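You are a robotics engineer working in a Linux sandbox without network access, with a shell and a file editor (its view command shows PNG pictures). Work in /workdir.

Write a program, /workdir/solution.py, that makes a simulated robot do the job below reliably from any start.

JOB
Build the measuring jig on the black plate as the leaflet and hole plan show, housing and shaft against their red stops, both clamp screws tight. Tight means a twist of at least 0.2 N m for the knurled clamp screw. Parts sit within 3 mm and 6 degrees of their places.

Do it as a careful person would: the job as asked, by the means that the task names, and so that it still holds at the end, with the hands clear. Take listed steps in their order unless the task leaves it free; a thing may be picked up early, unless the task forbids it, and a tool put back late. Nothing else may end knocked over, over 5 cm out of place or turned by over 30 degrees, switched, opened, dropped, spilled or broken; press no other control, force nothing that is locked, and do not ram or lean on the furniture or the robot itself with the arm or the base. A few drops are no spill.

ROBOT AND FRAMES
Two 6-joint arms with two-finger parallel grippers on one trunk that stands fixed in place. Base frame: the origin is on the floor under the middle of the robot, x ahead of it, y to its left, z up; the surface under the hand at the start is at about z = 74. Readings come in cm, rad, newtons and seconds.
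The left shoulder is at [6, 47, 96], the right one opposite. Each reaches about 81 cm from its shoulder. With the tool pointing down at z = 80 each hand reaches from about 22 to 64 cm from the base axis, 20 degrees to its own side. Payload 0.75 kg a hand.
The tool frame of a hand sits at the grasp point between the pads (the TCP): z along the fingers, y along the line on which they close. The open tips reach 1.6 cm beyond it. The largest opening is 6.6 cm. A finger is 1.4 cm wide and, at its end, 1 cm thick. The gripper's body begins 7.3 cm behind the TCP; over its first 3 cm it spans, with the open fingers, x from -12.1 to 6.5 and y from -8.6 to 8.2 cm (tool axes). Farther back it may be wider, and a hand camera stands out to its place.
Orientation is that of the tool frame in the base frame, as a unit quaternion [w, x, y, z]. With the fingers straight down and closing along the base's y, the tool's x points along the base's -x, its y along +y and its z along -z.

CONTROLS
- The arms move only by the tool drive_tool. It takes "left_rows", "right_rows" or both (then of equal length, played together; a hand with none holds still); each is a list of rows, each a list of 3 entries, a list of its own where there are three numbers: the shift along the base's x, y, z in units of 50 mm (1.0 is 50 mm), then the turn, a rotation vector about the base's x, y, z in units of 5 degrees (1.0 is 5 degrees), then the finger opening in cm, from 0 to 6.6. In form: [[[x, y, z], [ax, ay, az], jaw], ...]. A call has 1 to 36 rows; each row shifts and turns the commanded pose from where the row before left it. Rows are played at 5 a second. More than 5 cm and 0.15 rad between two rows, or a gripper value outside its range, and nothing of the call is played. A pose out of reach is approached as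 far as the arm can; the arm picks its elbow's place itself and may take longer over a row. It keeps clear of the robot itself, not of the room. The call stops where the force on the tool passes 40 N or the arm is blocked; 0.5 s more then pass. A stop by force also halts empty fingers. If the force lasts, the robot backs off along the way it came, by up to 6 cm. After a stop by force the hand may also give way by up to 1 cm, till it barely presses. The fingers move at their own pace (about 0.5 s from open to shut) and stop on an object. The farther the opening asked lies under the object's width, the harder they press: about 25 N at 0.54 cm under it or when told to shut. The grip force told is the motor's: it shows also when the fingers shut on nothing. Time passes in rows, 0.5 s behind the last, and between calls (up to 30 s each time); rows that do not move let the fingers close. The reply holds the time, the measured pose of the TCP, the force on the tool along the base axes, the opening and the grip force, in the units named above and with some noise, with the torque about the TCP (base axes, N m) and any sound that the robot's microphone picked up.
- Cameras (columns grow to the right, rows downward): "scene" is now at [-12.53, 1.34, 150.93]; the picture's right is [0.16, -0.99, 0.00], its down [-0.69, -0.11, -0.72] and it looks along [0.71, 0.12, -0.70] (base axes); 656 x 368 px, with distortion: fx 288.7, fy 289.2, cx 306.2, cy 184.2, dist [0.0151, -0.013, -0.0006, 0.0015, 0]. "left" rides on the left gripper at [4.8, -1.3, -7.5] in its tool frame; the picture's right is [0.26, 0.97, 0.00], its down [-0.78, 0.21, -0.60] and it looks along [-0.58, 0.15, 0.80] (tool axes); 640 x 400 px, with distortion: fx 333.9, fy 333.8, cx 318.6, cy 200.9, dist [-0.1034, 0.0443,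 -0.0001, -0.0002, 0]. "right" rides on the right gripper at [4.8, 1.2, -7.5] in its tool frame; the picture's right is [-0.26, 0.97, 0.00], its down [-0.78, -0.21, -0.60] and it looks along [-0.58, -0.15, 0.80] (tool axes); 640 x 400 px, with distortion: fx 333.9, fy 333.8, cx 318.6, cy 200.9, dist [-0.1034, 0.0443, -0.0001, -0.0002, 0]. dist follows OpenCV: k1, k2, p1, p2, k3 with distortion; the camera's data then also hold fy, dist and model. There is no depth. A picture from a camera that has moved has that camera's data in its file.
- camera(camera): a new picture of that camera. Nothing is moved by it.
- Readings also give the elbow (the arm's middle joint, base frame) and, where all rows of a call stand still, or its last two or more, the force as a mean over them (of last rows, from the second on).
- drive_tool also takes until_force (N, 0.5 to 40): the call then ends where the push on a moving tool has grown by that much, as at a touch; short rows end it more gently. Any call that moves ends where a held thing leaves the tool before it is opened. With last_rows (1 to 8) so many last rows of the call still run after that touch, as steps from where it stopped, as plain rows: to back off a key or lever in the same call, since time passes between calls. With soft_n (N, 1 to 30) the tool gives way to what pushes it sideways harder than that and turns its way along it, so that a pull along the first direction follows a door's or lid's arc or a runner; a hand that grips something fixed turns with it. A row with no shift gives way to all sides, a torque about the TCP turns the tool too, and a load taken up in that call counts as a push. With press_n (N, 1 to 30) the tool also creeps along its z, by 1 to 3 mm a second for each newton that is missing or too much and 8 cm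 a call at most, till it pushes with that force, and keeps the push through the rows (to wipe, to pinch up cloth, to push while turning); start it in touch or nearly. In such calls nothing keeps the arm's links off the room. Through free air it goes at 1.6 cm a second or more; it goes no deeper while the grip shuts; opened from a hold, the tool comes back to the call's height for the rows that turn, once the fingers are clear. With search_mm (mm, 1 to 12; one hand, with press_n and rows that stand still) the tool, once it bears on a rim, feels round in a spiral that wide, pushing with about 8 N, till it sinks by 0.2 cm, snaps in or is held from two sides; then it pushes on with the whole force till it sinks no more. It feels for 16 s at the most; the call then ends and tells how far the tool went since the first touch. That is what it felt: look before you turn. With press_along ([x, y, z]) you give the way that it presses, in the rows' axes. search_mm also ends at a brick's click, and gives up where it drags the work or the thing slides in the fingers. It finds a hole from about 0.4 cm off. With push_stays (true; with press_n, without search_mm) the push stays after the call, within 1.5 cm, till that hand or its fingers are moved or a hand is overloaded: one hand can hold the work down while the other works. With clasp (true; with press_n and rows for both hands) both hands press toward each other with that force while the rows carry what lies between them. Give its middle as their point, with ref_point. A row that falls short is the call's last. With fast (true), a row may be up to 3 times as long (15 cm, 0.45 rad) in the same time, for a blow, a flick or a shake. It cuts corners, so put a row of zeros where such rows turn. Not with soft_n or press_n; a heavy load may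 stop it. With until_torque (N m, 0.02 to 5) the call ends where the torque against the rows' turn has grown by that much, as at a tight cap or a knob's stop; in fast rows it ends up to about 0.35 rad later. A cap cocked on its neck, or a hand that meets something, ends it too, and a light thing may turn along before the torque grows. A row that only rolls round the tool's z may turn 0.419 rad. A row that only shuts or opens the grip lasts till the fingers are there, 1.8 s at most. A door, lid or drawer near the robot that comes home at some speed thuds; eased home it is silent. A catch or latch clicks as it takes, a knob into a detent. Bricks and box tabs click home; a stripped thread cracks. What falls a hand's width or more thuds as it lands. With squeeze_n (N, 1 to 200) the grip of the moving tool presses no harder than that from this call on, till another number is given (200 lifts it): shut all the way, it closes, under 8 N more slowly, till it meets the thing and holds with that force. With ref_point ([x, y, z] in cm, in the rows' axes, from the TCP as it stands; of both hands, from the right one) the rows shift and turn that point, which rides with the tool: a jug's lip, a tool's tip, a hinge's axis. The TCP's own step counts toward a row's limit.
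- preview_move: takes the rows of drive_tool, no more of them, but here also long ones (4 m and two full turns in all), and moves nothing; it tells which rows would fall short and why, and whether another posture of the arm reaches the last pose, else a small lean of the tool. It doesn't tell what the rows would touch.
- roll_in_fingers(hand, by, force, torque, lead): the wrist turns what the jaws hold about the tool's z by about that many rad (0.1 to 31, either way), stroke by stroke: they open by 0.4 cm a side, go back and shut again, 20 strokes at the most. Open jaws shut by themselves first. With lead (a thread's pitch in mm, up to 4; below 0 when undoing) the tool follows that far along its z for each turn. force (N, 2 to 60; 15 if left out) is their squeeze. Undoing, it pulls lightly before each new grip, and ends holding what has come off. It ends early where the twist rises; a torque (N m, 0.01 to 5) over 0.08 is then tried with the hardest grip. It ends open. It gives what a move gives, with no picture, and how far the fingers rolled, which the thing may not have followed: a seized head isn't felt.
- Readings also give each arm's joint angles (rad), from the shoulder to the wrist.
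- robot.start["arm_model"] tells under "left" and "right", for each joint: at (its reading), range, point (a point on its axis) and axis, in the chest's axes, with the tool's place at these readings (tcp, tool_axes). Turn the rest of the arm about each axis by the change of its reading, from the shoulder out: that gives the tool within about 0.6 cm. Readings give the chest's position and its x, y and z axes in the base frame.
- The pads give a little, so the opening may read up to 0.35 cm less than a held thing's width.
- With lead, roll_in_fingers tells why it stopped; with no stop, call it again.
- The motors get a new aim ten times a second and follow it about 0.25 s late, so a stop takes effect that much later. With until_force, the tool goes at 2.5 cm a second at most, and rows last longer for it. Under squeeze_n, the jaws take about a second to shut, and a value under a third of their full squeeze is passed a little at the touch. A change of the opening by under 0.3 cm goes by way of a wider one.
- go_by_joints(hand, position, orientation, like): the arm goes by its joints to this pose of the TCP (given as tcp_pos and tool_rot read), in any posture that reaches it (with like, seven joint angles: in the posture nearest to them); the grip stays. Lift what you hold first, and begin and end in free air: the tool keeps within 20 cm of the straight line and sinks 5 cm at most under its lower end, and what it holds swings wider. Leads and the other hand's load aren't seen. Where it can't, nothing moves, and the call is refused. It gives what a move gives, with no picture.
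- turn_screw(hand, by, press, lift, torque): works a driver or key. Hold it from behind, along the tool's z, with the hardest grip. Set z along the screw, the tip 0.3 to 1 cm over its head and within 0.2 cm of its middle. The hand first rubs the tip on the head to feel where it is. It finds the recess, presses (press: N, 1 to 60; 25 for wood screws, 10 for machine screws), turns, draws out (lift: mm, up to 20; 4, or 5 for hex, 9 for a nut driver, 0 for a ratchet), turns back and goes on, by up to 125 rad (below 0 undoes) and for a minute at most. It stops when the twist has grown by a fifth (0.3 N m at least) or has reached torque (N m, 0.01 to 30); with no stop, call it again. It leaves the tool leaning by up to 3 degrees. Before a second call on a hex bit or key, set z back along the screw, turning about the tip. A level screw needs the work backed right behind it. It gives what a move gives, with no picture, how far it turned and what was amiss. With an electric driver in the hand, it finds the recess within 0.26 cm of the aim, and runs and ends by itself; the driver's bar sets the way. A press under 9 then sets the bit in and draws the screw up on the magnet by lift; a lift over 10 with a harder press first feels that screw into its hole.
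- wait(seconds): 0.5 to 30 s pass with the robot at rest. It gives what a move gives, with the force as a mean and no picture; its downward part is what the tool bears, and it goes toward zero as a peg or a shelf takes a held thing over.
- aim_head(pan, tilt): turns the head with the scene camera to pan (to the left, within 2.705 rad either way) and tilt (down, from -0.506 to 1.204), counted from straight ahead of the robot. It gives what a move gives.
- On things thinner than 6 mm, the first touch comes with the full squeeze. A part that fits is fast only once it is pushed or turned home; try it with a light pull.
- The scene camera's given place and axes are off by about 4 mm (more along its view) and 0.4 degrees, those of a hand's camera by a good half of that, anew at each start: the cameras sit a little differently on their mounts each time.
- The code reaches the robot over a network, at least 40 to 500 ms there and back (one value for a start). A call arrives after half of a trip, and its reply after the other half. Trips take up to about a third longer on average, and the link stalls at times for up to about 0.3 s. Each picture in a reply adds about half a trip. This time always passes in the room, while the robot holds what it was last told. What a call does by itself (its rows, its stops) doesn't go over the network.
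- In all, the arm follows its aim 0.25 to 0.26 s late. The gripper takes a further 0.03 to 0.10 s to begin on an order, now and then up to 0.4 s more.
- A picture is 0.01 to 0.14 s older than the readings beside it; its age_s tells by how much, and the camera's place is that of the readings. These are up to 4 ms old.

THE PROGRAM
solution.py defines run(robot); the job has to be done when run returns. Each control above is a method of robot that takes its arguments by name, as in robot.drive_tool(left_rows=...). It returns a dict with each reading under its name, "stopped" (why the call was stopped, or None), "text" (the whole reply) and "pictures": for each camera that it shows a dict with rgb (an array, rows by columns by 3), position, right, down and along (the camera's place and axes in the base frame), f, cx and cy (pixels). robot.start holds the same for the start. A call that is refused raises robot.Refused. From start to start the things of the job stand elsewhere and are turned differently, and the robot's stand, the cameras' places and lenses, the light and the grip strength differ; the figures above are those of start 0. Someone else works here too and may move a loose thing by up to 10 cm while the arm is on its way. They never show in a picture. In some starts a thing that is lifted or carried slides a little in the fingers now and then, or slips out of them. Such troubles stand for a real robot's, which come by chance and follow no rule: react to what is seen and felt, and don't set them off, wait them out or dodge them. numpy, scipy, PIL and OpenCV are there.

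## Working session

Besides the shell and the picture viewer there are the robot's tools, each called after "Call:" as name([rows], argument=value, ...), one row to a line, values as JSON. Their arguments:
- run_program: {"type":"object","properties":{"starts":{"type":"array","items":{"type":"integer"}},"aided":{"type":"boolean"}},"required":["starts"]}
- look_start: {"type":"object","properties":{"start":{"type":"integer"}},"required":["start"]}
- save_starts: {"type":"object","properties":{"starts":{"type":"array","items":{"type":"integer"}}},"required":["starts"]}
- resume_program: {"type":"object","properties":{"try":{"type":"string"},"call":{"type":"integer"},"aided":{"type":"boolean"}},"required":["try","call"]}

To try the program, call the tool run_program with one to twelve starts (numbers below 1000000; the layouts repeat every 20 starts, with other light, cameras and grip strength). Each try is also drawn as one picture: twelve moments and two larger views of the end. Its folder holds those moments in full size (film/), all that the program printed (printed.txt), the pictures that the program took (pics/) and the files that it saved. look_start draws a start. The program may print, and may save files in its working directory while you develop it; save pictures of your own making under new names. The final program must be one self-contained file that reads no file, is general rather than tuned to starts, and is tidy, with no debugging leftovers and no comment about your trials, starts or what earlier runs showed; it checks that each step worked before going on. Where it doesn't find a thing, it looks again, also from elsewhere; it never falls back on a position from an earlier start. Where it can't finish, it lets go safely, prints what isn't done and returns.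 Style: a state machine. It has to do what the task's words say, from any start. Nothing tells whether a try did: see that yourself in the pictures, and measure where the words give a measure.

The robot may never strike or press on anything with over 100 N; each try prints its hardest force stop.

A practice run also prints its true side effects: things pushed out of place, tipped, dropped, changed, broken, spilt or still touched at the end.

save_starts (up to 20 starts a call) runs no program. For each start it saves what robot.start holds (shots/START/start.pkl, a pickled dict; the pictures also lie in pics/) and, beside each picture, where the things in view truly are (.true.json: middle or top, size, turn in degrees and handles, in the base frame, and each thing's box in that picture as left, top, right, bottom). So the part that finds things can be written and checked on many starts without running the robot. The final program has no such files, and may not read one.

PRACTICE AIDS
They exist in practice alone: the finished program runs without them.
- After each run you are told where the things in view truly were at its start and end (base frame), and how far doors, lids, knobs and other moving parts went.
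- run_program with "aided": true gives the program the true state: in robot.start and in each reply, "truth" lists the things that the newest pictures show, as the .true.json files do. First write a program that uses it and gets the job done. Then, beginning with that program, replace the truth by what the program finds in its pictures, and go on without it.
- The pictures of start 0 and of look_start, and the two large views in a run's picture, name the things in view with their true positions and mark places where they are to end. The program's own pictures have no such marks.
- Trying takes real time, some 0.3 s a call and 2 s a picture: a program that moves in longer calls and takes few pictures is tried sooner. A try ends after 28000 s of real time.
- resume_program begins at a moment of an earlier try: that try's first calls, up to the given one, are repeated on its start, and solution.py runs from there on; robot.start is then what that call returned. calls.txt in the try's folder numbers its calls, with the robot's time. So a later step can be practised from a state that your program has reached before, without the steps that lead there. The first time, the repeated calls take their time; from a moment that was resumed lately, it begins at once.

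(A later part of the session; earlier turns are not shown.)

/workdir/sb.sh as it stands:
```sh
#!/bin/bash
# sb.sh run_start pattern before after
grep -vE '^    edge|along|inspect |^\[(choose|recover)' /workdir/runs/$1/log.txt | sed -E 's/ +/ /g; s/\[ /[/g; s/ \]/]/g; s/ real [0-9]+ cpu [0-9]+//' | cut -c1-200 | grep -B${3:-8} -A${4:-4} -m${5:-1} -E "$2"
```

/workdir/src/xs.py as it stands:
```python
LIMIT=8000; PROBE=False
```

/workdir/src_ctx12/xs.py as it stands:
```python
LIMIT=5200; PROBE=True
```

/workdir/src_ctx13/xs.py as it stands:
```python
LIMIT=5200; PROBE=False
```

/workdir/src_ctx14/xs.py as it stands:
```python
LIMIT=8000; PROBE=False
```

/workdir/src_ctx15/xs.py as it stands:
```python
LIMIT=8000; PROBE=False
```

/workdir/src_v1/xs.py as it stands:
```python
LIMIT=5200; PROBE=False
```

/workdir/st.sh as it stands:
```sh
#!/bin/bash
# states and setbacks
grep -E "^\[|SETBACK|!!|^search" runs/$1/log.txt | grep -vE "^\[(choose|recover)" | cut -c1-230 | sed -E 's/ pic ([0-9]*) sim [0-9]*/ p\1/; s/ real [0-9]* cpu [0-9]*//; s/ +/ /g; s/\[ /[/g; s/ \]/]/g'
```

```bash
cd /workdir; for s in 102 110 104 106 116 119 120 107; do echo "=== $s"; ./st.sh 027_start$s | grep -vE '^search 0 2 \[\] \[\]|^\[search|^\[put|^\[prep|^\[surv|^search [1-9]|TEST have' | sed -E 's/call ([0-9]+) p[0-9]+/\1/; s/SETBACK //; s/ right cost/ c/' | cut -c1-100 | head -34; done
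```

```text
=== 102
search 0 20 ['pin rack', 'housing', 'cradle', 'screw rack', 'stop pin', 'rest post', 'heel post', 's
[fetch] 145 strap [-14.54 -11.77 -1.54] > B6 c 5.2 lean 39d w1.8
the strap is not where it was 
[fetch] 159 strap [-15.14 -6.38 -1.62] > B6 c 5.0 lean 40d w1.8
let fall at [-13.71 -63.43 7.49] 
[fetch] 188 strap [-15.04 -56.98 -1.27] > the mat c 0.0 lean 1c w1.0
[fetch] 227 strap [-14.71 -50.05 -1.55] > B6 c 5.0 lean 39d w1.8
let fall at [-14.09 -58.85 7.42] 
[fetch] 260 strap [-6.35 -58.95 -1.41] > B6 c 6.8 lean 34c w1.8
let fall at [-17.89 -59.18 7.51] 
[fetch] 301 strap [-19.83 -55.66 -1.56] > the mat c 10.7 lean 2c w1.8
[fetch] 328 strap [-11.59 -52.18 -1.71] > B6 c 4.7 lean 40d w1.8
let fall at [-15.74 -58.3 7.61] 
[fetch] 357 strap [-11.06 -48.67 -1.49] > B6 c 5.6 lean 40d w1.8
let fall at [-6.85 -61.11 7.57] 
[fetch] 389 strap [-0.63 -51.06 -1.7] > the mat c 11.1 lean 0d w1.8
[fetch] 419 strap [-11.89 -54.09 -1.71] > B6 c 5.0 lean 40d w1.8
let fall at [-16.53 -56.95 7.46] 
[fetch] 451 strap [-18.43 -50.51 -1.58] > the mat c 11.4 lean 9c w1.8
[fetch] 479 strap [-12.62 -55.24 -1.75] > B6 c 4.7 lean 40d w1.8
let fall at [-9.52 -58.34 7.57] 
[fetch] 509 strap [-8.25 -52. -1.68] > B6 c 6.4 lean 34d w1.8
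let fall at [-3.01 -58.37 7.35] 
[fetch] 538 strap [-1.16 -52.46 -1.66] > B6 c 8.8 lean 39d w1.8
let fall at [-10.22 -56.79 7.13] 
=== 110
search 0 20 ['clamp screw'] [[15.0, -30.0], [7.0, -31.0], [25.0, 2.0], [30.0, 2.0]]
[fetch] 119 strap [-12.16 -43.79 -1.52] > B6 c 6.6 lean 45c w1.8
 !! 137 None {'heard': 'thud'}
let fall at [-11.91 -54.01 7.77] 
search 0 2 ['strap'] []
not found: strap 
search 0 3 ['strap'] []
not found: strap 
search 0 3 ['strap'] [[-4.0, 3.0]]
not found: strap 
search 0 3 ['strap'] []
not found: strap 
=== 104
search 0 20 [] []
[fetch] 97 strap [10.43 -40.6 -1.55] > B6 c 2.7 lean 23d w1.8
let fall at [5.82 -62.16 7.38] 
[fetch] 127 strap [4.27 -53.83 -1.17] > the mat c 0.0 lean 2c w1.0
[fetch] 162 strap [5.88 -56.99 -1.59] > B6 c 2.8 lean 23d w1.8
the strap is not where it was 
[fetch] 176 strap [8.46 -51.78 -1.63] > B6 c 2.8 lean 23c w1.8
let fall at [-12.8 -45.13 7.53] 
search 0 2 ['strap'] []
 !! 258 None {'heard': 'thud'}
not found: strap 
search 0 3 ['strap'] [[2.0, -2.0], [-4.0, 3.0]]
not found: strap 
search 0 3 ['strap'] [[2.0, -5.0]]
not found: strap 
=== 106
search 0 20 [] []
[fetch] 97 strap [7.18 -48.74 -1.59] > B6 c 2.7 lean 23d w1.8
let fall at [-11.54 -57.99 7.54] 
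[fetch] 126 strap [-17.1 -52.39 -1.48] > B6 c 4.3 lean 23d w1.8
 !! 144 None {'heard': 'thud'}
 !! 145 None {'heard': 'thud'}
let fall at [3.47 -53.91 7.65] 
search 0 2 ['strap'] []
not found: strap 
search 0 3 ['strap'] []
not found: strap 
search 0 3 ['strap'] []
not found: strap 
search 0 3 ['strap'] []
not found: strap 
=== 116
search 0 20 [] []
[fetch] 97 strap [-0.34 -23.6 -1.57] > B6 c 1.3 lean 0d w1.8
let fall at [0.42 -61.79 7.41] 
[fetch] 125 strap [7.82 -52.44 -1.13] > the mat c 0.0 lean 1c w1.0
[fetch] 165 strap [10.99 -56.99 -1.53] > B6 c 1.2 lean 11c w1.8
let fall at [-2.48 -50. 7.51] 
[fetch] 193 strap [-0.86 -38.14 -1.17] > B6 c 0.7 lean 11c w1.8
let fall at [4.9 -63.39 7.35] 
[fetch] 223 strap [5.89 -54.22 -1.51] > B6 c 1.4 lean 12d w1.8
let fall at [10.27 -61.75 7.5] 
[fetch] 253 strap [12.94 -51.05 -1.57] > B6 c 1.0 lean 12c w1.8
let fall at [10.8 -61.7 7.4] 
[fetch] 281 strap [15.43 -52.73 -1.56] > B6 c 0.9 lean 11c w1.8
let fall at [14.48 -56.55 7.43] 
[fetch] 312 strap [23.54 -49.07 -1.54] > B6 c 2.4 lean 6c w1.8
let fall at [-1.54 -62.99 7.43] 
[fetch] 344 strap [-9.47 -58.88 -1.14] > the mat c 0.1 lean 11d w1.0
[fetch] 384 strap [-1.67 -58.79 -1.57] > B6 c 1.5 lean 11c w1.8
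let fall at [-0.48 -62.19 7.59] 
[fetch] 412 strap [9.02 -55.04 -1.17] > the mat c 0.0 lean 1d w1.0
[fetch] 450 strap [10.76 -56.96 -1.11] > the mat c 0.0 lean 1d w1.0
[fetch] 495 strap [10.93 -56.9 -1.54] > B6 c 1.5 lean 13c w1.8
let fall at [-3.04 -25.41 7.46] 
[fetch] 524 strap [-11.29 -19.86 -1.58] > B6 c 4.7 lean 7d w1.8
let fall at [-1.97 -63.35 7.67] 
[fetch] 552 strap [-10.2 -59.7 -1.54] > B6 c 7.3 lean 12c w1.8
let fall at [11.62 -63.29 7.52] 
[fetch] 581 strap [12.32 -53.63 -1.57] > B6 c 1.4 lean 2d w1.8
let fall at [0.14 -61.52 7.64] 
[fetch] 609 strap [6.15 -58.69 -1.5] > B6 c 1.8 lean 12c w1.8
let fall at [-0.1 -51. 7.59] 
=== 119
search 0 20 [] []
[fetch] 98 strap [0.04 -29.65 -1.48] > B6 c 3.8 lean 34d w1.8
let fall at [-8.19 -53.57 7.71] 
[fetch] 130 strap [-8.51 -44.46 -1.43] > B6 c 3.4 lean 34d w1.8
let fall at [-3.92 -56.31 7.87] 
[fetch] 162 strap [0.39 -48.54 -1.47] > B6 c 4.8 lean 34d w1.8
let fall at [-13.02 -54.03 7.35] 
[fetch] 193 strap [-6.84 -42.9 -1.5] > B6 c 4.7 lean 34d w1.8
let fall at [-14.22 -46.48 7.44] 
[fetch] 221 strap [-6.56 -50.17 -1.54] > B6 c 3.7 lean 34d w1.8
let fall at [-8.29 -61.87 7.44] 
[fetch] 250 strap [-3.17 -60.4 -1.51] > B6 c 4.8 lean 34d w1.8
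let fall at [-10.18 -54.53 7.41] 
[fetch] 279 strap [-11.64 -60.63 -1.45] > B6 c 4.8 lean 34c w1.8
let fall at [-4.41 -54.49 7.42] 
[fetch] 308 strap [-0.7 -59.94 -1.46] > B6 c 6.0 lean 23d w1.8
let fall at [-12.08 -48. 7.93] 
[fetch] 341 strap [-6.42 -38.65 -0.91] > B6 c 4.8 lean 35d w1.8
 !! 353 stopped in row 4 (right hand): the force on the tool passed its limit at 40 N (the readings 
the right arm was stopped: stopped in row 4 (right hand): the force on the tool passed its limit at 
[fetch] 353 strap [-6.18 -38.59 -1.57] > the mat c 14.7 lean 16c w1.8
[fetch] 381 strap [-4.85 -49.12 -1.58] > B6 c 3.5 lean 34d w1.8
let fall at [-4.35 -54.64 7.43] 
[fetch] 412 strap [2.12 -52.69 -1.48] > B6 c 3.8 lean 34d w1.8
 !! 431 None {'heard': 'thud, thud'}
let fall at [-8.23 -62.95 7.19] 
search 0 2 ['strap'] []
not found: strap 
search 0 3 [] []
=== 120
search 0 20 [] []
[fetch] 97 strap [-12.96 -40.62 -1.51] > B6 c 2.8 lean 23d w1.8
let fall at [-1.88 -59.42 7.64] 
search 0 2 ['strap'] [[12.0, -60.0], [8.0, -56.0]]
not found: strap 
search 0 3 [] []
[fetch] 274 strap [8.14 -56.72 -0.66] > the mat c 0.0 lean 5d w1.0
the strap is not where it was 
search 0 2 ['strap'] [[8.0, -56.0]]
not found: strap 
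search 0 3 [] []
[fetch] 439 strap [6.66 -54.04 -0.27] > the mat c 0.4 lean 10c w1.0
the strap is not where it was 
search 0 2 ['strap'] [[8.0, -56.0]]
not found: strap 
search 0 3 [] []
[fetch] 603 strap [9.15 -58.5 -1.02] > the mat c 0.0 lean 3d w1.0
the strap is not where it was 
search 0 2 ['strap'] [[8.0, -56.0]]
not found: strap 
=== 107
search 0 20 [] []
[fetch] 97 strap [-11.82 -20.23 -1.47] > B6 c 2.8 lean 22d w1.8
let fall at [-13.21 -54.19 7.52] 
[fetch] 126 strap [-14.04 -47.67 -1.5] > B6 c 2.8 lean 23d w1.8
let fall at [1.65 -54.14 7.5] 
[fetch] 155 shaft [-3.9 -50.17 -0.84] > the mat c 6.7 lean 1c w2.4
the shaft is not where it was 
[fetch] 169 strap [-1.78 -44.55 -1.3] > B6 c 1.7 lean 19d w1.8
let fall at [-10.95 -52.76 7.6] 
[fetch] 198 strap [-16.97 -47.86 -1.08] > the mat c 0.1 lean 12d w1.0
[fetch] 235 strap [-10.61 -48.53 -1.52] > B6 c 3.4 lean 34d w1.8
let fall at [-6.1 -54.16 7.92] 
[fetch] 266 strap [-1.91 -52.36 -1.1] > the mat c 0.0 lean 0d w1.0
[fetch] 309 strap [-1.35 -51.56 -1.51] > B6 c 2.9 lean 22d w1.8
let fall at [-8.22 -53.8 7.66] 
[fetch] 337 strap [-12.14 -56.89 -1.04] > the mat c 0.1 lean 12d w1.0
[fetch] 376 strap [-11.76 -57.12 -1.43] > B6 c 3.4 lean 23d w1.8
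 !! 394 None {'heard': 'thud'}
let fall at [-8.55 -54.18 7.55] 
search 0 2 ['strap'] []
not found: strap 
search 0 3 ['strap'] [[-4.0, 4.0], [2.0, -2.0]]
not found: strap 
```

```bash
cd /workdir; export OPENBLAS_NUM_THREADS=1; grep -h "^END" runs/024_start*/log.txt | awk '{printf "%d ", $5}'; echo; echo "LIMIT=5000" > src/xs.py; ./build.sh xh xs; (timeout 250 python3 -u tp.py 2,10,6 | cut -c1-420 > a.txt &) ; timeout 250 python3 -u tp.py 11,16,7 | cut -c1-420; sleep 5; cat a.txt
```

```text
3306 3671 3034 3128 3447 4035 3714 2831 3212 3849 4409 3577 
UNDEFINED EXP in run
== 11 [41 20]
 strap>D4 l 3.7  5d  0c; screw>B6 r 6.1 28c 56d; screw>D4 l 6.1 27c 56d;
  moves 18 cpu 16
== 16 [36  5]
 strap>D4 r 8.2 13d 13d; screw>B6 r 4.0 24c 56d; screw>D4 l 4.7 24c 56d;
  moves 18 cpu 17
== 7 [46  5]
 rest>C4 l 5.7 34d 56c; ball>E1 l 3.5 34c 34c; vee>E8 l 7.3 23d 23d; vee> mat l 12.3  1d  0c; vee>D9 l 5.9 45c 45d; housi>ests r 4.1 40c 40c; strap> mat r 12.0 34c 34c; NO ROUTE clamp screw D4 []
  moves 21 cpu 16
```

```bash
cd /workdir; export OPENBLAS_NUM_THREADS=1; sleep 20; cat a.txt; timeout 200 python3 -u smoke.py 6 2>&1 | tail -4 | cut -c1-200; grep -c "def tip_over" solution.py; tail -3 solution.py
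```

```text
== 2 [56 -5]
 early SWEEP strap [ 16.5 -42.1  -1.5] r  35c [-6.   3.8] 1.3; early HAUL [11.  18.3 -1.3] w4.2 vee> mat l 5.4 41c 41c; rest>C4 l 5.2 24c 45d; stop>A3 l 4.5 45d 45d; stop>E2 l 9.5 22c 23c; stop>A5 r 3.8 39d 39d; stop>E3 l 7.6 22c 23c; vee>E3 l 9.1 22d 23d; vee> mat l 12.6  0c  0c; vee>D9 r 6.2 45c 45d; strap>B6 r 5.0 39d 39d; screw> mat r 10.9 27c 31c;
  moves 25 cpu 22
== 10 [56  0]
 early HAUL [ 14.6 -28.3  -1.1] w3.0 screw> mat r 5.6 31c 15c; early HAUL [-3.6 20.  -1.1] w2.1 ball> mat l 2.1  0d  2d; stop>A5 l 5.1 45d 45d; stop>E5 l 7.6 22c 23c; ball>E1 l 3.7 51c 39d; vee>E5 l 10.0 33d 34d; vee>E6 l 10.3 40c 40c; housi>ests r 5.8 45c 45c; strap>B6 r 7.6 34d 34d; strap>D4 l 7.1 34d 34d; screw> mat r 8.3  9c  9c;
  moves 24 cpu 17
== 6 [51  0]
 early SWEEP strap [13.9 -7.  -1.5] r  45c [ 0.4 -7.1] 2.6; early strap> mat r 12.9 33d 34d; stop>E5 l 6.4 22c 23c; heel>B7 l 3.5 40c 40c; ball>E1 l 5.1 43c 45d; vee>E6 l 7.0 22c 23c; vee>E6 l 6.8 22c 23c; strap>D4 r 4.4 23d 23d; screw> mat r 8.2  2d  2d;
  moves 24 cpu 22
The jig is built.
949 5623
peak MB 156
1
    except Exception: LOG(traceback.format_exc()); print(traceback.format_exc()[-300:])
    LOG('END',w.calls,w.pics,w.clock,time.time()-_T0,time.process_time())
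LIMIT=5000
```

Call:
run_program(starts=[82,90,122,130,66,79,71,76,63,64,67,73], aided=false)

```text
start 82: the program ran to its end; ended at 2983 s after 1844 calls; force stops 0; side effects: none; picture: runs/028_start82/film.png
truly, at the start (base frame, cm): blue rest post middle [57.8, 41.9, 75.6], turned -165.0 degrees; blue rest post middle [53.9, 34.2, 75.3], turned -13.0 degrees; blue rest post middle [39.5, 4.8, 75.6], turned -10.0 degrees; red stop pin middle [47.6, 25.0, 77.7], turned -90.0 degrees; red stop pin middle [53.2, 19.6, 77.7], turned -82.0 degrees; red stop pin middle [58.8, 30.4, 77.7], turned -74.0 degrees; red stop pin middle [64.4, 25.0, 77.7], turned -66.0 degrees; green heel post middle [63.2, 37.2, 76.5], turned -120.0 degrees; green heel post middle [43.3, 9.7, 76.5], turned -175.0 degrees; steel vee block middle [42.4, 25.7, 76.1], turned -40.0 degrees; steel vee block middle [66.9, 13.3, 74.7], turned 17.0 degrees; white reference ball middle [49.8, 40.5, 77.3], turned -137.0 degrees; aluminium bearing housing middle [45.6, -29.1, 75.4], turned 22.0 degrees; brass shaft middle [51.0, -51.0, 75.2], turned -97.0 degrees; yellow clamp strap middle [72.4, -47.0, 74.5], turned 103.0 degrees; yellow clamp strap middle [41.5, -16.8, 74.5], turned -41.0 degrees
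truly, at the end (base frame, cm): blue rest post middle [56.0, -2.0, 76.4], turned -40.0 degrees; red stop pin middle [62.1, -17.0, 77.6], turned 67.0 degrees; red stop pin middle [62.0, 1.0, 77.6], turned -36.0 degrees; red stop pin middle [56.0, 4.0, 77.6], turned -62.0 degrees; red stop pin middle [62.0, -5.0, 77.6], turned -96.0 degrees; green heel post middle [50.0, -2.0, 77.3], turned -124.0 degrees; green heel post middle [59.0, -11.0, 77.3], turned 141.0 degrees; steel vee block middle [59.0, -17.0, 76.9], turned 90.0 degrees; steel vee block middle [53.0, -17.0, 76.9], turned 90.0 degrees; white reference ball middle [50.0, 7.0, 78.1], turned 28.0 degrees; aluminium bearing housing middle [58.1, -2.0, 79.4], turned -91.0 degrees; brass shaft middle [56.5, -17.0, 79.0], turned 90.0 degrees; yellow clamp strap middle [53.0, -2.0, 79.7], turned 179.0 degrees; yellow clamp strap middle [59.0, -8.0, 79.7], turned -90.0 degrees; knurled clamp screw middle [59.0, -8.0, 78.8], turned -56.0 degrees; knurled clamp screw middle [53.0, -2.0, 78.8], turned -96.0 degrees
The jig is built.

start 90: the program ran to its end; ended at 827 s after 488 calls; force stops 0; side effects: none; picture: runs/028_start90/film.png
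truly, at the start (base frame, cm): blue rest post middle [39.3, 2.9, 75.6], turned 46.0 degrees; blue rest post middle [43.2, 3.5, 75.6], turned 103.0 degrees; blue rest post middle [38.4, 16.9, 75.6], turned -147.0 degrees; red stop pin middle [47.6, 30.0, 77.7], turned -90.0 degrees; red stop pin middle [53.2, 24.6, 77.7], turned -82.0 degrees; red stop pin middle [58.8, 35.4, 77.7], turned -74.0 degrees; red stop pin middle [64.4, 30.0, 77.7], turned -66.0 degrees; green heel post middle [46.6, -6.3, 76.5], turned -159.0 degrees; green heel post middle [41.8, 12.2, 76.5], turned -101.0 degrees; steel vee block middle [68.7, 12.4, 76.1], turned -98.0 degrees; steel vee block middle [68.2, 28.5, 76.1], turned 33.0 degrees; white reference ball middle [52.4, 20.0, 74.9], turned -89.0 degrees; aluminium bearing housing middle [45.5, -29.9, 75.4], turned 43.0 degrees; brass shaft middle [63.1, -50.5, 75.2], turned -74.0 degrees; yellow clamp strap middle [42.3, -12.5, 74.5], turned 88.0 degrees; yellow clamp strap middle [43.8, -43.7, 74.5], turned 40.0 degrees
truly, at the end (base frame, cm): blue rest post middle [59.0, 0.0, 76.4], turned -33.0 degrees; blue rest post middle [41.0, -4.6, 75.6], turned -135.0 degrees; blue rest post middle [59.0, 6.0, 76.4], turned 85.0 degrees; red stop pin middle [47.6, 30.0, 77.7], turned -90.0 degrees; red stop pin middle [53.2, 24.6, 77.7], turned -82.0 degrees; red stop pin middle [58.8, 35.4, 77.7], turned -74.0 degrees; red stop pin middle [64.4, 30.0, 77.7], turned -66.0 degrees; green heel post middle [46.6, -6.3, 76.5], turned -159.0 degrees; green heel post middle [41.8, 12.2, 76.5], turned -101.0 degrees; steel vee block middle [68.7, 12.4, 76.1], turned -98.0 degrees; steel vee block middle [68.2, 28.5, 76.1], turned 33.0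 degrees; white reference ball middle [47.2, 53.0, 74.9], turned 53.0 degrees; aluminium bearing housing middle [45.5, -29.9, 75.4], turned 43.0 degrees; brass shaft middle [63.1, -50.5, 75.2], turned -74.0 degrees; yellow clamp strap middle [42.3, -12.5, 74.5], turned 88.0 degrees; yellow clamp strap middle [43.8, -43.7, 74.5], turned 40.0 degrees
Setback: the clamp screw is not where it was
Setback: the rest post is not where it was
Setback: the rest post has shifted
Setback: the rest post has shifted
Setback: the rest post has shifted
Setback: the rest post has shifted
Setback: the rest post has shifted
Setback: the rest post has shifted
Setback: the rest post has shifted
Setback: the rest post has shifted
Setback: the rest post has shifted
Not done: rest post at C4; stop pin at A3; stop pin at A5; stop pin at A9; stop pin at C2; heel post at B7; heel post at E4; reference ball at E1; vee block at B9; vee block at D9; shaft at the vees; housing at the rests; strap at B6; strap at D4; clamp screw at B6; clamp screw at D4

start 122: the program ran to its end; ended at 3217 s after 2049 calls; force stops 0; side effects: none; picture: runs/028_start122/film.png
truly, at the start (base frame, cm): blue rest post middle [57.8, 41.9, 75.6], turned -165.0 degrees; blue rest post middle [53.9, 34.2, 75.3], turned -13.0 degrees; blue rest post middle [39.5, 4.8, 75.6], turned -10.0 degrees; red stop pin middle [47.6, 25.0, 77.7], turned -90.0 degrees; red stop pin middle [53.2, 19.6, 77.7], turned -82.0 degrees; red stop pin middle [58.8, 30.4, 77.7], turned -74.0 degrees; red stop pin middle [64.4, 25.0, 77.7], turned -66.0 degrees; green heel post middle [63.2, 37.2, 76.5], turned -120.0 degrees; green heel post middle [43.3, 9.8, 76.5], turned -175.0 degrees; steel vee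 block middle [42.4, 25.7, 76.1], turned -40.0 degrees; steel vee block middle [66.9, 13.3, 74.7], turned 17.0 degrees; white reference ball middle [49.8, 40.5, 77.3], turned -137.0 degrees; aluminium bearing housing middle [45.6, -29.1, 75.4], turned 22.0 degrees; brass shaft middle [51.0, -51.0, 75.2], turned -97.0 degrees; yellow clamp strap middle [72.4, -47.0, 74.5], turned 103.0 degrees; yellow clamp strap middle [41.5, -16.8, 74.5], turned -41.0 degrees
truly, at the end (base frame, cm): blue rest post middle [56.0, -2.0, 76.4], turned -43.0 degrees; red stop pin middle [62.1, -17.0, 77.6], turned 76.0 degrees; red stop pin middle [62.1, 1.0, 77.6], turned -43.0 degrees; red stop pin middle [56.0, 4.0, 77.6], turned -62.0 degrees; red stop pin middle [62.1, -5.0, 77.6], turned -88.0 degrees; green heel post middle [50.0, -2.0, 77.3], turned -101.0 degrees; green heel post middle [59.0, -11.0, 77.3], turned -150.0 degrees; steel vee block middle [59.0, -17.0, 76.9], turned 90.0 degrees; steel vee block middle [53.0, -17.0, 76.9], turned 90.0 degrees; white reference ball middle [50.0, 7.0, 78.1], turned 28.0 degrees; aluminium bearing housing middle [58.2, -2.0, 79.4], turned -90.0 degrees; brass shaft middle [56.4, -17.0, 79.0], turned 90.0 degrees; yellow clamp strap middle [59.0, -8.0, 79.7], turned -91.0 degrees; yellow clamp strap middle [53.0, -2.0, 79.7], turned 180.0 degrees; knurled clamp screw middle [59.0, -8.0, 78.8], turned -70.0 degrees; knurled clamp screw middle [53.0, -2.0, 78.8], turned -121.0 degrees
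Setback: the vee block has slid too far in the fingers
Setback: the vee block is not where it was
Setback: the shaft is not where it was
Setback: the strap has slipped out of the fingers
Setback: the strap has slipped out of the fingers
The jig is built.

start 130: the program ran to its end; ended at 3486 s after 2007 calls; force stops 4, the hardest at 40 N; side effects: none; picture: runs/028_start130/film.png
truly, at the start (base frame, cm): blue rest post middle [39.3, 2.9, 75.6], turned 46.0 degrees; blue rest post middle [43.2, 3.5, 75.6], turned 103.0 degrees; blue rest post middle [38.4, 16.9, 75.6], turned -147.0 degrees; red stop pin middle [47.6, 30.0, 77.7], turned -90.0 degrees; red stop pin middle [53.2, 24.6, 77.7], turned -82.0 degrees; red stop pin middle [58.8, 35.4, 77.7], turned -74.0 degrees; red stop pin middle [64.4, 30.0, 77.7], turned -66.0 degrees; green heel post middle [46.6, -6.3, 76.5], turned -159.0 degrees; green heel post middle [41.8, 12.2, 76.5], turned -101.0 degrees; steel vee block middle [68.7, 12.4, 76.1], turned -98.0 degrees; steel vee block middle [68.2, 28.5, 76.1], turned 33.0 degrees; white reference ball middle [52.4, 20.0, 74.9], turned -89.0 degrees; aluminium bearing housing middle [45.5, -29.9, 75.4], turned 43.0 degrees; brass shaft middle [63.1, -50.5, 75.2], turned -74.0 degrees; yellow clamp strap middle [42.3, -12.5, 74.5], turned 88.0 degrees; yellow clamp strap middle [43.8, -43.7, 74.5], turned 40.0 degrees
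truly, at the end (base frame, cm): blue rest post middle [56.0, 3.0, 76.4], turned 78.0 degrees; red stop pin middle [62.1, 6.0, 77.6], turned 125.0 degrees; red stop pin middle [62.1, 0.0, 77.6], turned -165.0 degrees; red stop pin middle [56.0, 9.1, 77.6], turned 178.0 degrees; red stop pin middle [62.0, -12.0, 77.6], turned -59.0 degrees; green heel post middle [59.0, -6.0, 77.3], turned -79.0 degrees; green heel post middle [50.0, 3.0, 77.3], turned -146.0 degrees; steel vee block middle [53.0, -12.0, 76.9], turned -90.0 degrees; steel vee block middle [59.0, -12.0, 76.9], turned -90.0 degrees; white reference ball middle [50.0, 12.0, 78.1], turned 40.0 degrees; aluminium bearing housing middle [58.2, 3.0, 79.4], turned -90.0 degrees; brass shaft middle [56.4, -12.0, 79.0], turned -90.0 degrees; yellow clamp strap middle [53.0, 3.0, 79.7], turned -180.0 degrees; yellow clamp strap middle [58.9, -3.0, 79.7], turned -90.0 degrees; knurled clamp screw middle [59.0, -3.0, 78.8], turned -30.0 degrees; knurled clamp screw middle [53.0, 3.0, 78.8], turned -137.0 degrees
Setback: the clamp screw is not where it was
Setback: the shaft is not well seated at the vees
Setback: the housing is not where it was
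Setback: the housing is not well seated at the rests
Setback: the right arm was stopped: stopped in row 2 (right hand): the force on the tool passed its limit at 40 N (the readings are from after the stop); the commanded pose is now the measured one
Setback: the right arm was stopped: stopped in row 5 (right hand): the force on the tool passed its limit at 40 N (the readings are from after the stop); the commanded pose is now the measured one
Setback: the right arm was stopped: stopped in row 6 (right hand): the force on the tool passed its limit at 40 N (the readings are from after the stop); the commanded pose is now the measured one
Setback: the right arm was stopped: stopped in row 6 (right hand): the force on the tool passed its limit at 40 N (the readings are from after the stop); the commanded pose is now the measured one
Setback: the right arm was stopped: stopped in row 8 (right hand): the arm was blocked (hand on something outside); the commanded pose is now the measured one
The jig is built.

start 66: the program ran to its end; ended at 2686 s after 1719 calls; force stops 0; side effects: none; picture: runs/028_start66/film.png
truly, at the start (base frame, cm): blue rest post middle [36.7, 11.0, 75.6], turned 32.0 degrees; blue rest post middle [39.2, 18.8, 75.6], turned -16.0 degrees; blue rest post middle [39.7, 41.5, 75.6], turned -60.0 degrees; red stop pin middle [42.6, 30.0, 77.7], turned -90.0 degrees; red stop pin middle [48.2, 24.6, 77.7], turned -82.0 degrees; red stop pin middle [53.8, 35.4, 77.7], turned -74.0 degrees; red stop pin middle [59.4, 30.0, 77.7], turned -66.0 degrees; green heel post middle [67.0, 33.5, 76.5], turned 44.0 degrees; green heel post middle [57.0, 12.0, 77.3], turned -119.0 degrees; steel vee block middle [35.0, 19.5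, 76.1], turned -167.0 degrees; steel vee block middle [57.0, 43.0, 76.1], turned 126.0 degrees; white reference ball middle [54.4, 19.3, 74.9], turned 112.0 degrees; aluminium bearing housing middle [38.4, -26.3, 75.4], turned 143.0 degrees; brass shaft middle [50.3, -36.2, 75.5], turned -9.0 degrees; yellow clamp strap middle [57.9, -48.7, 74.5], turned 71.0 degrees; yellow clamp strap middle [64.8, -7.0, 74.5], turned 138.0 degrees
truly, at the end (base frame, cm): blue rest post middle [51.0, 3.0, 76.4], turned -100.0 degrees; red stop pin middle [57.0, 6.0, 77.6], turned 89.0 degrees; red stop pin middle [57.0, 0.0, 77.6], turned 156.0 degrees; red stop pin middle [51.0, 9.2, 77.6], turned -102.0 degrees; red stop pin middle [57.1, -12.0, 77.6], turned -80.0 degrees; green heel post middle [54.0, -6.0, 77.3], turned -33.0 degrees; green heel post middle [45.0, 3.0, 77.3], turned -111.0 degrees; steel vee block middle [54.0, -12.0, 76.9], turned -90.0 degrees; steel vee block middle [48.0, -12.0, 76.9], turned -90.0 degrees; white reference ball middle [45.0, 12.0, 78.1], turned -122.0 degrees; aluminium bearing housing middle [53.1, 3.2, 79.4], turned -90.0 degrees; brass shaft middle [51.5, -12.0, 79.0], turned 90.0 degrees; yellow clamp strap middle [48.0, 3.0, 79.7], turned 180.0 degrees; yellow clamp strap middle [54.0, -3.0, 79.7], turned -92.0 degrees; knurled clamp screw middle [48.0, 3.0, 78.8], turned -37.0 degrees; knurled clamp screw middle [54.0, -3.0, 78.8], turned -31.0 degrees
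Setback: the vee block has slipped out of the fingers
Setback: the vee block is not where it was
Setback: the vee block is not where it was
The jig is built.

start 79: the program ran to its end; ended at 2919 s after 1616 calls; force stops 0; side effects: none; picture: runs/028_start79/film.png
truly, at the start (base frame, cm): blue rest post middle [37.6, 4.8, 75.6], turned 115.0 degrees; blue rest post middle [48.9, 43.6, 75.6], turned -165.0 degrees; blue rest post middle [34.8, 24.7, 75.6], turned -155.0 degrees; red stop pin middle [42.6, 30.0, 77.7], turned -90.0 degrees; red stop pin middle [48.2, 24.6, 77.7], turned -82.0 degrees; red stop pin middle [53.8, 35.4, 77.7], turned -74.0 degrees; red stop pin middle [59.4, 30.0, 77.7], turned -66.0 degrees; green heel post middle [66.8, 21.4, 76.5], turned -165.0 degrees; green heel post middle [38.6, 40.3, 76.5], turned 16.0 degrees; steel vee block middle [66.5, 43.0, 76.1], turned 98.0 degrees; steel vee block middle [33.8, 15.1, 76.1], turned -70.0 degrees; white reference ball middle [66.9, 8.0, 77.3], turned 25.0 degrees; aluminium bearing housing middle [39.7, -29.4, 75.4], turned 90.0 degrees; brass shaft middle [55.6, -45.0, 75.2], turned -135.0 degrees; yellow clamp strap middle [64.4, -8.9, 74.5], turned -26.0 degrees; yellow clamp strap middle [51.0, -29.6, 74.5], turned 148.0 degrees
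truly, at the end (base frame, cm): blue rest post middle [51.0, 3.0, 76.4], turned 34.0 degrees; red stop pin middle [57.1, 6.0, 77.6], turned 106.0 degrees; red stop pin middle [57.1, 0.0, 77.6], turned -9.0 degrees; red stop pin middle [57.0, -12.0, 77.6], turned 75.0 degrees; red stop pin middle [51.0, 9.1, 77.6], turned -32.0 degrees; green heel post middle [45.0, 3.0, 77.3], turned -102.0 degrees; green heel post middle [54.0, -6.0, 77.3], turned 101.0 degrees; steel vee block middle [48.0, -12.0, 76.9], turned 90.0 degrees; steel vee block middle [54.0, -12.0, 76.9], turned -90.0 degrees; white reference ball middle [45.0, 12.0, 78.1], turned -62.0 degrees; aluminium bearing housing middle [53.2, 3.1, 79.4], turned -90.0 degrees; brass shaft middle [51.3, -12.0, 79.0], turned -90.0 degrees; yellow clamp strap middle [53.9, -3.0, 79.7], turned -89.0 degrees; yellow clamp strap middle [48.0, 3.0, 79.7], turned 179.0 degrees; knurled clamp screw middle [54.0, -3.0, 78.8], turned 82.0 degrees; knurled clamp screw middle [48.0, 3.0, 78.8], turned -12.0 degrees
Setback: the clamp screw is not where it was
The jig is built.

start 71: the program ran to its end; ended at 2429 s after 1348 calls; force stops 0; side effects: none; picture: runs/028_start71/film.png
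truly, at the start (base frame, cm): blue rest post middle [54.4, 36.3, 75.6], turned -65.0 degrees; blue rest post middle [58.9, 45.2, 75.6], turned 167.0 degrees; blue rest post middle [24.4, 58.3, 75.6], turned -69.0 degrees; red stop pin middle [32.6, 50.0, 77.7], turned -90.0 degrees; red stop pin middle [38.2, 44.6, 77.7], turned -82.0 degrees; red stop pin middle [43.8, 55.4, 77.7], turned -74.0 degrees; red stop pin middle [49.4, 50.0, 77.7], turned -66.0 degrees; green heel post middle [50.1, 29.9, 76.5], turned 31.0 degrees; green heel post middle [29.1, 20.9, 76.5], turned -7.0 degrees; steel vee block middle [28.9, 53.1, 76.1], turned -59.0 degrees; steel vee block middle [56.3, 23.7, 76.1], turned 79.0 degrees; white reference ball middle [24.1, 30.3, 77.3], turned 69.0 degrees; aluminium bearing housing middle [32.5, -11.4, 75.4], turned -2.0 degrees; brass shaft middle [51.1, -24.9, 75.2], turned -81.0 degrees; yellow clamp strap middle [25.3, -0.7, 74.5], turned -71.0 degrees; yellow clamp strap middle [43.9, -3.8, 74.5], turned -20.0 degrees
truly, at the end (base frame, cm): red stop pin middle [41.0, 29.1, 77.6], turned -91.0 degrees; red stop pin middle [47.1, 8.0, 77.6], turned 2.0 degrees; red stop pin middle [47.0, 26.0, 77.6], turned -141.0 degrees; red stop pin middle [47.0, 20.0, 77.6], turned -36.0 degrees; green heel post middle [35.0, 23.0, 77.3], turned 89.0 degrees; green heel post middle [44.0, 14.0, 77.3], turned 78.0 degrees; steel vee block middle [38.0, 8.0, 76.9], turned -90.0 degrees; steel vee block middle [44.0, 8.0, 76.9], turned -90.0 degrees; white reference ball middle [35.0, 32.0, 78.1], turned 14.0 degrees; aluminium bearing housing middle [43.1, 23.1, 79.4], turned -90.0 degrees; brass shaft middle [41.6, 8.0, 79.0], turned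 90.0 degrees; yellow clamp strap middle [38.0, 23.0, 79.7], turned 179.0 degrees; yellow clamp strap middle [44.0, 17.0, 79.7], turned -91.0 degrees; knurled clamp screw middle [38.0, 23.0, 78.8], turned 38.0 degrees; knurled clamp screw middle [44.0, 17.0, 78.8], turned 4.0 degrees; leaflet middle [72.1, 47.7, 87.3], turned -88.0 degrees
Setback: the strap has shifted
Setback: the stroke round the screw was cut short
The jig is built.

start 76: the program ran to its end; ended at 2292 s after 1337 calls; force stops 0; side effects: none; picture: runs/028_start76/film.png
truly, at the start (base frame, cm): blue rest post middle [53.4, 36.9, 75.6], turned 141.0 degrees; blue rest post middle [48.8, 13.0, 75.6], turned 77.0 degrees; blue rest post middle [39.8, 47.2, 75.6], turned -53.0 degrees; red stop pin middle [27.6, 35.0, 77.7], turned -90.0 degrees; red stop pin middle [33.2, 29.6, 77.7], turned -82.0 degrees; red stop pin middle [38.8, 40.4, 77.7], turned -74.0 degrees; red stop pin middle [44.4, 35.0, 77.7], turned -66.0 degrees; green heel post middle [24.8, 12.0, 76.5], turned -98.0 degrees; green heel post middle [23.6, 16.5, 76.5], turned -83.0 degrees; steel vee block middle [52.3, 19.8, 76.1], turned -85.0 degrees; steel vee block middle [21.7, 34.9, 76.1], turned -150.0 degrees; white reference ball middle [23.5, 49.0, 77.3], turned 102.0 degrees; aluminium bearing housing middle [23.7, -27.9, 75.4], turned -54.0 degrees; brass shaft middle [42.9, -43.6, 75.2], turned -56.0 degrees; yellow clamp strap middle [55.1, -12.2, 74.5], turned 131.0 degrees; yellow clamp strap middle [35.7, -18.6, 74.5], turned -131.0 degrees
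truly, at the end (base frame, cm): red stop pin middle [42.0, -7.0, 77.6], turned 77.0 degrees; red stop pin middle [42.1, 11.0, 77.6], turned -10.0 degrees; red stop pin middle [42.1, 5.0, 77.6], turned 90.0 degrees; red stop pin middle [36.0, 14.1, 77.6], turned 150.0 degrees; green heel post middle [30.0, 8.0, 77.3], turned -102.0 degrees; green heel post middle [39.0, -1.0, 77.3], turned 79.0 degrees; steel vee block middle [39.0, -7.0, 76.9], turned -90.0 degrees; steel vee block middle [33.0, -7.0, 76.9], turned -90.0 degrees; white reference ball middle [30.0, 17.0, 78.1], turned 0.0 degrees; aluminium bearing housing middle [38.2, 8.1, 79.4], turned -90.0 degrees; brass shaft middle [36.4, -7.0, 79.0], turned 90.0 degrees; yellow clamp strap middle [33.0, 8.0, 79.7], turned -179.0 degrees; yellow clamp strap middle [38.9, 2.0, 79.7], turned -89.0 degrees; knurled clamp screw middle [33.0, 8.0, 78.8], turned 144.0 degrees; knurled clamp screw middle [39.0, 2.0, 78.8], turned 54.0 degrees; leaflet middle [70.3, 34.0, 87.3], turned -98.0 degrees
Setback: the heel post is not where it was
Setback: the strap is not well seated at D4
The jig is built.

start 63: the program ran to its end; ended at 2226 s after 1436 calls; force stops 0; side effects: none; picture: runs/028_start63/film.png
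truly, at the start (base frame, cm): blue rest post middle [40.8, 19.2, 74.9], turned -68.0 degrees; blue rest post middle [61.4, 22.9, 75.6], turned 103.0 degrees; blue rest post middle [43.5, 17.7, 75.6], turned 47.0 degrees; red stop pin middle [32.6, 30.0, 77.7], turned -90.0 degrees; red stop pin middle [38.2, 24.6, 77.7], turned -82.0 degrees; red stop pin middle [43.8, 35.4, 77.7], turned -74.0 degrees; red stop pin middle [49.4, 30.0, 77.7], turned -66.0 degrees; green heel post middle [26.7, 10.1, 76.5], turned -14.0 degrees; green heel post middle [56.2, 43.7, 76.5], turned -92.0 degrees; steel vee block middle [53.3, 15.3, 76.1], turned -57.0 degrees; steel vee block middle [56.7, 8.9, 76.1], turned -43.0 degrees; white reference ball middle [24.2, 4.6, 77.3], turned 76.0 degrees; aluminium bearing housing middle [36.5, -25.2, 75.4], turned -87.0 degrees; brass shaft middle [37.2, -42.7, 75.3], turned -164.0 degrees; yellow clamp strap middle [25.0, -17.8, 74.5], turned -77.0 degrees; yellow clamp strap middle [60.7, -3.5, 74.5], turned -62.0 degrees
truly, at the end (base frame, cm): red stop pin middle [41.0, 9.0, 77.6], turned 168.0 degrees; red stop pin middle [47.0, -12.0, 77.6], turned 101.0 degrees; red stop pin middle [47.0, 0.0, 77.6], turned 152.0 degrees; green heel post middle [44.0, -6.0, 77.3], turned -25.0 degrees; green heel post middle [35.0, 3.0, 77.3], turned -35.0 degrees; steel vee block middle [44.0, -12.0, 76.9], turned 90.0 degrees; steel vee block middle [38.0, -12.0, 76.9], turned -90.0 degrees; white reference ball middle [35.0, 12.0, 78.1], turned 76.0 degrees; aluminium bearing housing middle [43.1, 3.0, 79.4], turned -90.0 degrees; brass shaft middle [41.4, -12.0, 79.0], turned -90.0 degrees; yellow clamp strap middle [38.0, 3.1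, 79.7], turned -179.0 degrees; yellow clamp strap middle [44.0, -3.0, 79.7], turned -90.0 degrees; knurled clamp screw middle [44.0, -3.0, 78.8], turned 9.0 degrees; knurled clamp screw middle [38.0, 3.0, 78.8], turned 32.0 degrees
Setback: the clamp screw has shifted
Setback: the clamp screw has shifted
The jig is built.

start 64: the program ran to its end; ended at 2401 s after 1374 calls; force stops 0; side effects: none; picture: runs/028_start64/film.png
truly, at the start (base frame, cm): blue rest post middle [24.6, 6.2, 75.6], turned -41.0 degrees; blue rest post middle [27.6, 50.9, 75.6], turned -138.0 degrees; blue rest post middle [21.5, 10.0, 75.6], turned 177.0 degrees; red stop pin middle [32.6, 40.0, 77.7], turned -90.0 degrees; red stop pin middle [38.2, 34.6, 77.7], turned -82.0 degrees; red stop pin middle [43.8, 45.4, 77.7], turned -74.0 degrees; red stop pin middle [49.4, 40.0, 77.7], turned -66.0 degrees; green heel post middle [35.9, 30.1, 76.5], turned 107.0 degrees; green heel post middle [64.9, 49.5, 76.5], turned 155.0 degrees; steel vee block middle [41.4, 26.7, 76.1], turned 145.0 degrees; steel vee block middle [53.9, 27.5, 76.1], turned 44.0 degrees; white reference ball middle [56.3, 36.4, 77.3], turned 109.0 degrees; aluminium bearing housing middle [33.1, -16.9, 75.4], turned -94.0 degrees; brass shaft middle [43.7, -33.6, 75.2], turned 38.0 degrees; yellow clamp strap middle [54.5, 1.3, 74.5], turned -50.0 degrees; yellow clamp strap middle [51.4, -30.6, 74.5], turned -87.0 degrees
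truly, at the end (base frame, cm): blue rest post middle [41.0, 13.0, 76.4], turned 174.0 degrees; red stop pin middle [41.0, 19.0, 77.6], turned 175.0 degrees; red stop pin middle [47.1, 16.0, 77.6], turned 137.0 degrees; red stop pin middle [47.0, -2.0, 77.6], turned 26.0 degrees; red stop pin middle [47.1, 10.0, 77.6], turned -149.0 degrees; green heel post middle [44.0, 4.0, 77.3], turned -107.0 degrees; green heel post middle [35.0, 13.0, 77.3], turned 139.0 degrees; steel vee block middle [44.0, -2.0, 76.9], turned -90.0 degrees; steel vee block middle [38.0, -2.0, 76.9], turned 90.0 degrees; white reference ball middle [35.0, 22.0, 78.1], turned -3.0 degrees; aluminium bearing housing middle [43.2, 13.0, 79.4], turned -90.0 degrees; brass shaft middle [41.4, -2.0, 79.0], turned 90.0 degrees; yellow clamp strap middle [43.9, 7.0, 79.7], turned -88.0 degrees; yellow clamp strap middle [38.0, 13.0, 79.7], turned -179.0 degrees; knurled clamp screw middle [44.0, 7.0, 78.8], turned -21.0 degrees; knurled clamp screw middle [38.0, 13.0, 78.8], turned -50.0 degrees
Setback: the strap has slipped out of the fingers
The jig is built.

start 67: the program ran to its end; ended at 2320 s after 1464 calls; force stops 0; side effects: none; picture: runs/028_start67/film.png
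truly, at the start (base frame, cm): blue rest post middle [53.7, 25.6, 74.9], turned 175.0 degrees; blue rest post middle [61.2, 12.2, 75.6], turned 6.0 degrees; blue rest post middle [29.1, 33.7, 75.6], turned 55.0 degrees; red stop pin middle [37.6, 35.0, 77.7], turned -90.0 degrees; red stop pin middle [43.2, 29.6, 77.7], turned -82.0 degrees; red stop pin middle [48.8, 40.4, 77.7], turned -74.0 degrees; red stop pin middle [54.4, 35.0, 77.7], turned -66.0 degrees; green heel post middle [29.5, 40.2, 76.5], turned -117.0 degrees; green heel post middle [29.2, 23.1, 76.5], turned -158.0 degrees; steel vee block middle [64.6, 20.7, 76.1], turned -63.0 degrees; steel vee block middle [59.9, 38.8, 74.7], turned -83.0 degrees; white reference ball middle [60.7, 2.0, 77.3], turned -71.0 degrees; aluminium bearing housing middle [33.9, -30.2, 75.4], turned -80.0 degrees; brass shaft middle [42.2, -45.1, 75.2], turned 172.0 degrees; yellow clamp strap middle [34.2, -15.2, 74.5], turned 46.0 degrees; yellow clamp strap middle [63.5, -7.1, 74.5], turned 56.0 degrees
truly, at the end (base frame, cm): blue rest post middle [46.0, 8.0, 76.4], turned 6.0 degrees; red stop pin middle [46.0, 14.1, 77.6], turned -101.0 degrees; red stop pin middle [52.1, -7.0, 77.6], turned 99.0 degrees; red stop pin middle [52.0, 5.0, 77.6], turned 101.0 degrees; red stop pin middle [52.1, 11.0, 77.6], turned 124.0 degrees; green heel post middle [49.0, -1.0, 77.3], turned -27.0 degrees; green heel post middle [40.0, 8.0, 77.3], turned 58.0 degrees; steel vee block middle [49.0, -7.0, 76.9], turned -89.0 degrees; steel vee block middle [43.0, -7.0, 76.9], turned -90.0 degrees; white reference ball middle [40.0, 17.0, 78.1], turned 179.0 degrees; aluminium bearing housing middle [48.2, 8.2, 79.4],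 turned -90.0 degrees; brass shaft middle [46.5, -7.0, 79.0], turned -90.0 degrees; yellow clamp strap middle [43.0, 8.0, 79.7], turned 180.0 degrees; yellow clamp strap middle [49.0, 2.0, 79.7], turned -89.0 degrees; knurled clamp screw middle [49.0, 2.0, 78.8], turned -58.0 degrees; knurled clamp screw middle [43.0, 8.0, 78.8], turned -125.0 degrees
The jig is built.

start 73: the program ran to its end; ended at 2501 s after 1545 calls; force stops 1, the hardest at 40 N; side effects: none; picture: runs/028_start73/film.png
truly, at the start (base frame, cm): blue rest post middle [53.7, 27.7, 75.6], turned -43.0 degrees; blue rest post middle [59.3, 15.5, 75.6], turned -93.0 degrees; blue rest post middle [27.0, 44.6, 75.6], turned -140.0 degrees; red stop pin middle [32.6, 40.0, 77.7], turned -90.0 degrees; red stop pin middle [38.2, 34.6, 77.7], turned -82.0 degrees; red stop pin middle [43.8, 45.4, 77.7], turned -74.0 degrees; red stop pin middle [49.4, 40.0, 77.7], turned -66.0 degrees; green heel post middle [28.5, 16.2, 76.5], turned 45.0 degrees; green heel post middle [61.8, 33.8, 76.5], turned 6.0 degrees; steel vee block middle [24.1, 30.5, 76.1], turned -47.0 degrees; steel vee block middle [29.4, 24.4, 76.1], turned -141.0 degrees; white reference ball middle [29.6, 32.0, 77.3], turned -48.0 degrees; aluminium bearing housing middle [36.6, -16.2, 75.4], turned -159.0 degrees; brass shaft middle [52.3, -27.5, 75.2], turned -164.0 degrees; yellow clamp strap middle [40.3, -37.8, 74.5], turned 121.0 degrees; yellow clamp strap middle [59.2, -7.3, 74.5], turned 101.0 degrees
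truly, at the end (base frame, cm): red stop pin middle [41.0, 19.1, 77.6], turned -169.0 degrees; red stop pin middle [47.1, 16.0, 77.6], turned 146.0 degrees; red stop pin middle [47.2, 10.0, 77.6], turned -169.0 degrees; red stop pin middle [47.1, -2.0, 77.6], turned 71.0 degrees; green heel post middle [35.0, 13.0, 77.3], turned 100.0 degrees; green heel post middle [44.0, 4.0, 77.3], turned -36.0 degrees; steel vee block middle [44.0, -2.0, 76.9], turned 90.0 degrees; steel vee block middle [38.0, -2.0, 76.9], turned 90.0 degrees; white reference ball middle [35.0, 22.0, 78.1], turned 175.0 degrees; aluminium bearing housing middle [43.2, 13.1, 79.4], turned -90.0 degrees; brass shaft middle [41.5, -2.0, 79.0], turned -90.0 degrees; yellow clamp strap middle [43.9, 7.0, 79.7], turned -89.0 degrees; yellow clamp strap middle [38.0, 13.1, 79.7], turned -178.0 degrees; knurled clamp screw middle [38.0, 13.0, 78.8], turned -34.0 degrees; knurled clamp screw middle [44.0, 7.0, 78.8], turned -51.0 degrees
Setback: the strap is not where it was
Setback: the housing is not well seated at the rests
Setback: the housing is not well seated at the rests
The jig is built.
```

```bash
cd /workdir; cp -r src src_028; ./st.sh 028_start90 | grep -vE '^\[(search|put)' | cut -c1-120 | head -24; ./sb.sh 028_start90 "rest post has shifted" 7 1 3 | cut -c1-150
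```

```text
[prepare] call 0 p0 
[survey] call 52 p11 
search 0 20 ['clamp screw'] [[14.0, -32.0], [-19.0, 29.0], [27.0, -3.0], [22.0, -5.0]]
search 1 24 [] []
[fetch] call 119 p27 reference ball [-3.69 20.02 -1.09] > the mat left cost 2.0 lean 11d w2.1
[fetch] call 150 p32 clamp screw [14.75 -28.36 -1.12] > the mat right cost 6.3 lean 30c w2.7
SETBACK the clamp screw is not where it was 
search 0 2 [] []
[fetch] call 204 p39 rest post [-17.6 16.91 -0.42] > B3 left cost 2.1 lean 35d w1.8
[fetch] call 243 p44 rest post [-16.7 2.95 -0.42] > B5 left cost 3.1 lean 34c w1.8
[fetch] call 276 p49 rest post [-12.83 3.49 -0.4] > C4 left cost 2.0 lean 22c w1.8
SETBACK the rest post is not where it was 
search 0 2 [] []
[inspect] call 291 p52 
[fetch] call 303 p55 rest post [-15.03 -4.59 -0.44] > the mat left cost 15.1 lean 34d w1.8
SETBACK the rest post has shifted 
[inspect] call 311 p57 
[fetch] call 324 p60 rest post [-15.03 -4.64 -1.43] > C4 left cost 2.0 lean 23c w1.8
SETBACK the rest post has shifted 
[inspect] call 331 p62 
[fetch] call 344 p65 rest post [-15.04 -4.63 -0.41] > the mat left cost 14.9 lean 34d w1.8
SETBACK the rest post has shifted 
[inspect] call 352 p67 
[fetch] call 368 p70 rest post [-15.04 -4.64 -1.44] > C4 left cost 2.0 lean 23c w1.8
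 trim 25 [-0.2 0.32 -0.62 0.09 0.1 -0.13]
 sync True [1.74 -2.02 0.52 -0.14 -4.9 2.72] [-0.47 -5.39 2.8 -0.25 -1.08 -2.32 0.43 0.92 -4.03 3.45 3.61 -2.14]
 trim 30 [0.51 0.66 0.44 -0.01 0.05 -0.02]
[fetch] call 303 pic 55 sim 478 rest post [-15.03 -4.59 -0.44] > the mat left cost 15.1 lean 34d w1.8
 sync True [-0.68 5.77 -11.02 -0.35 6.41 -2.15] [-0.47 -5.39 7.13 -0.15 -1.08 -1.35 0.43 -0.92 -4.03 3.45 -0.39 -2.14]
 locate ['0.76', '0.80', '0.81'] [0.17 -0.87 0.91 2.78 -0.15 -0.] [-15.01 -4.66 0.05]
 locate ['0.80', '0.81', '0.84', '0.85'] [-0.2 0.16 -18.88 176.53 29.94 -0.02] [-15.03 -4.64 -1.83]
SETBACK the rest post has shifted 
 
--
 trim 27 [-0.26 0.53 -1.03 0.06 0.09 -0.18]
 sync True [2.66 2.73 0.21 0.76 -5.14 -1.27] [0.08 -7.71 -4.82 -0.29 -5.39 -4.03 2.35 4.3 1.97 4.08 2.35 0.44]
 trim 30 [-0.01 0.35 0.5 -0.01 0.09 -0.08]
[fetch] call 324 pic 60 sim 514 rest post [-15.03 -4.64 -1.43] > C4 left cost 2.0 lean 23c w1.8
 sync True [-1.43 2.5 -6.08 1.22 2.33 -4.49] [0.08 -7.71 0.28 0.35 -5.39 -1.07 2.35 4.3 1.97 4.08 -0.38 0.44]
 locate ['0.77', '0.80', '0.80'] [-0.52 0.84 -0.54 0. -0.01 0.] [-15.09 -4.56 -1.89]
 locate ['0.79', '0.86', '0.81', '0.90'] [0.48 -0.73 18.84 -178.65 12.02 -0.01] [-15.04 -4.63 -0.01]
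SETBACK the rest post has shifted 
 
--
 trim 26 [-0.14 0.86 -0.89 0.12 0.13 -0.13]
 sync True [1.28 1.31 -5.05 -1.78 -2.07 2.44] [-0.94 -1.66 5.84 0.81 0.34 0.35 0.27 -2.68 -8.26 4.09 -4.38 0.44]
 trim 31 [0.14 -0.15 0.17 -0.05 0.07 -0.09]
[fetch] call 344 pic 65 sim 547 rest post [-15.04 -4.63 -0.41] > the mat left cost 14.9 lean 34d w1.8
 sync True [-1.56 7.13 -11.65 0.04 5.97 -2.04] [-0.94 -1.66 7.39 1.72 0.34 1.42 0.27 -2.37 -8.26 4.09 -3.82 0.44]
 locate ['0.76', '0.80', '0.81'] [0.1 -0.24 0.57 -0.01 0.01 0.] [-15.03 -4.66 0.05]
 locate ['0.80', '0.80', '0.83', '0.84'] [-0.09 0.14 -18.94 178.88 7.96 -0.02] [-15.04 -4.64 -1.84]
SETBACK the rest post has shifted 
 
```

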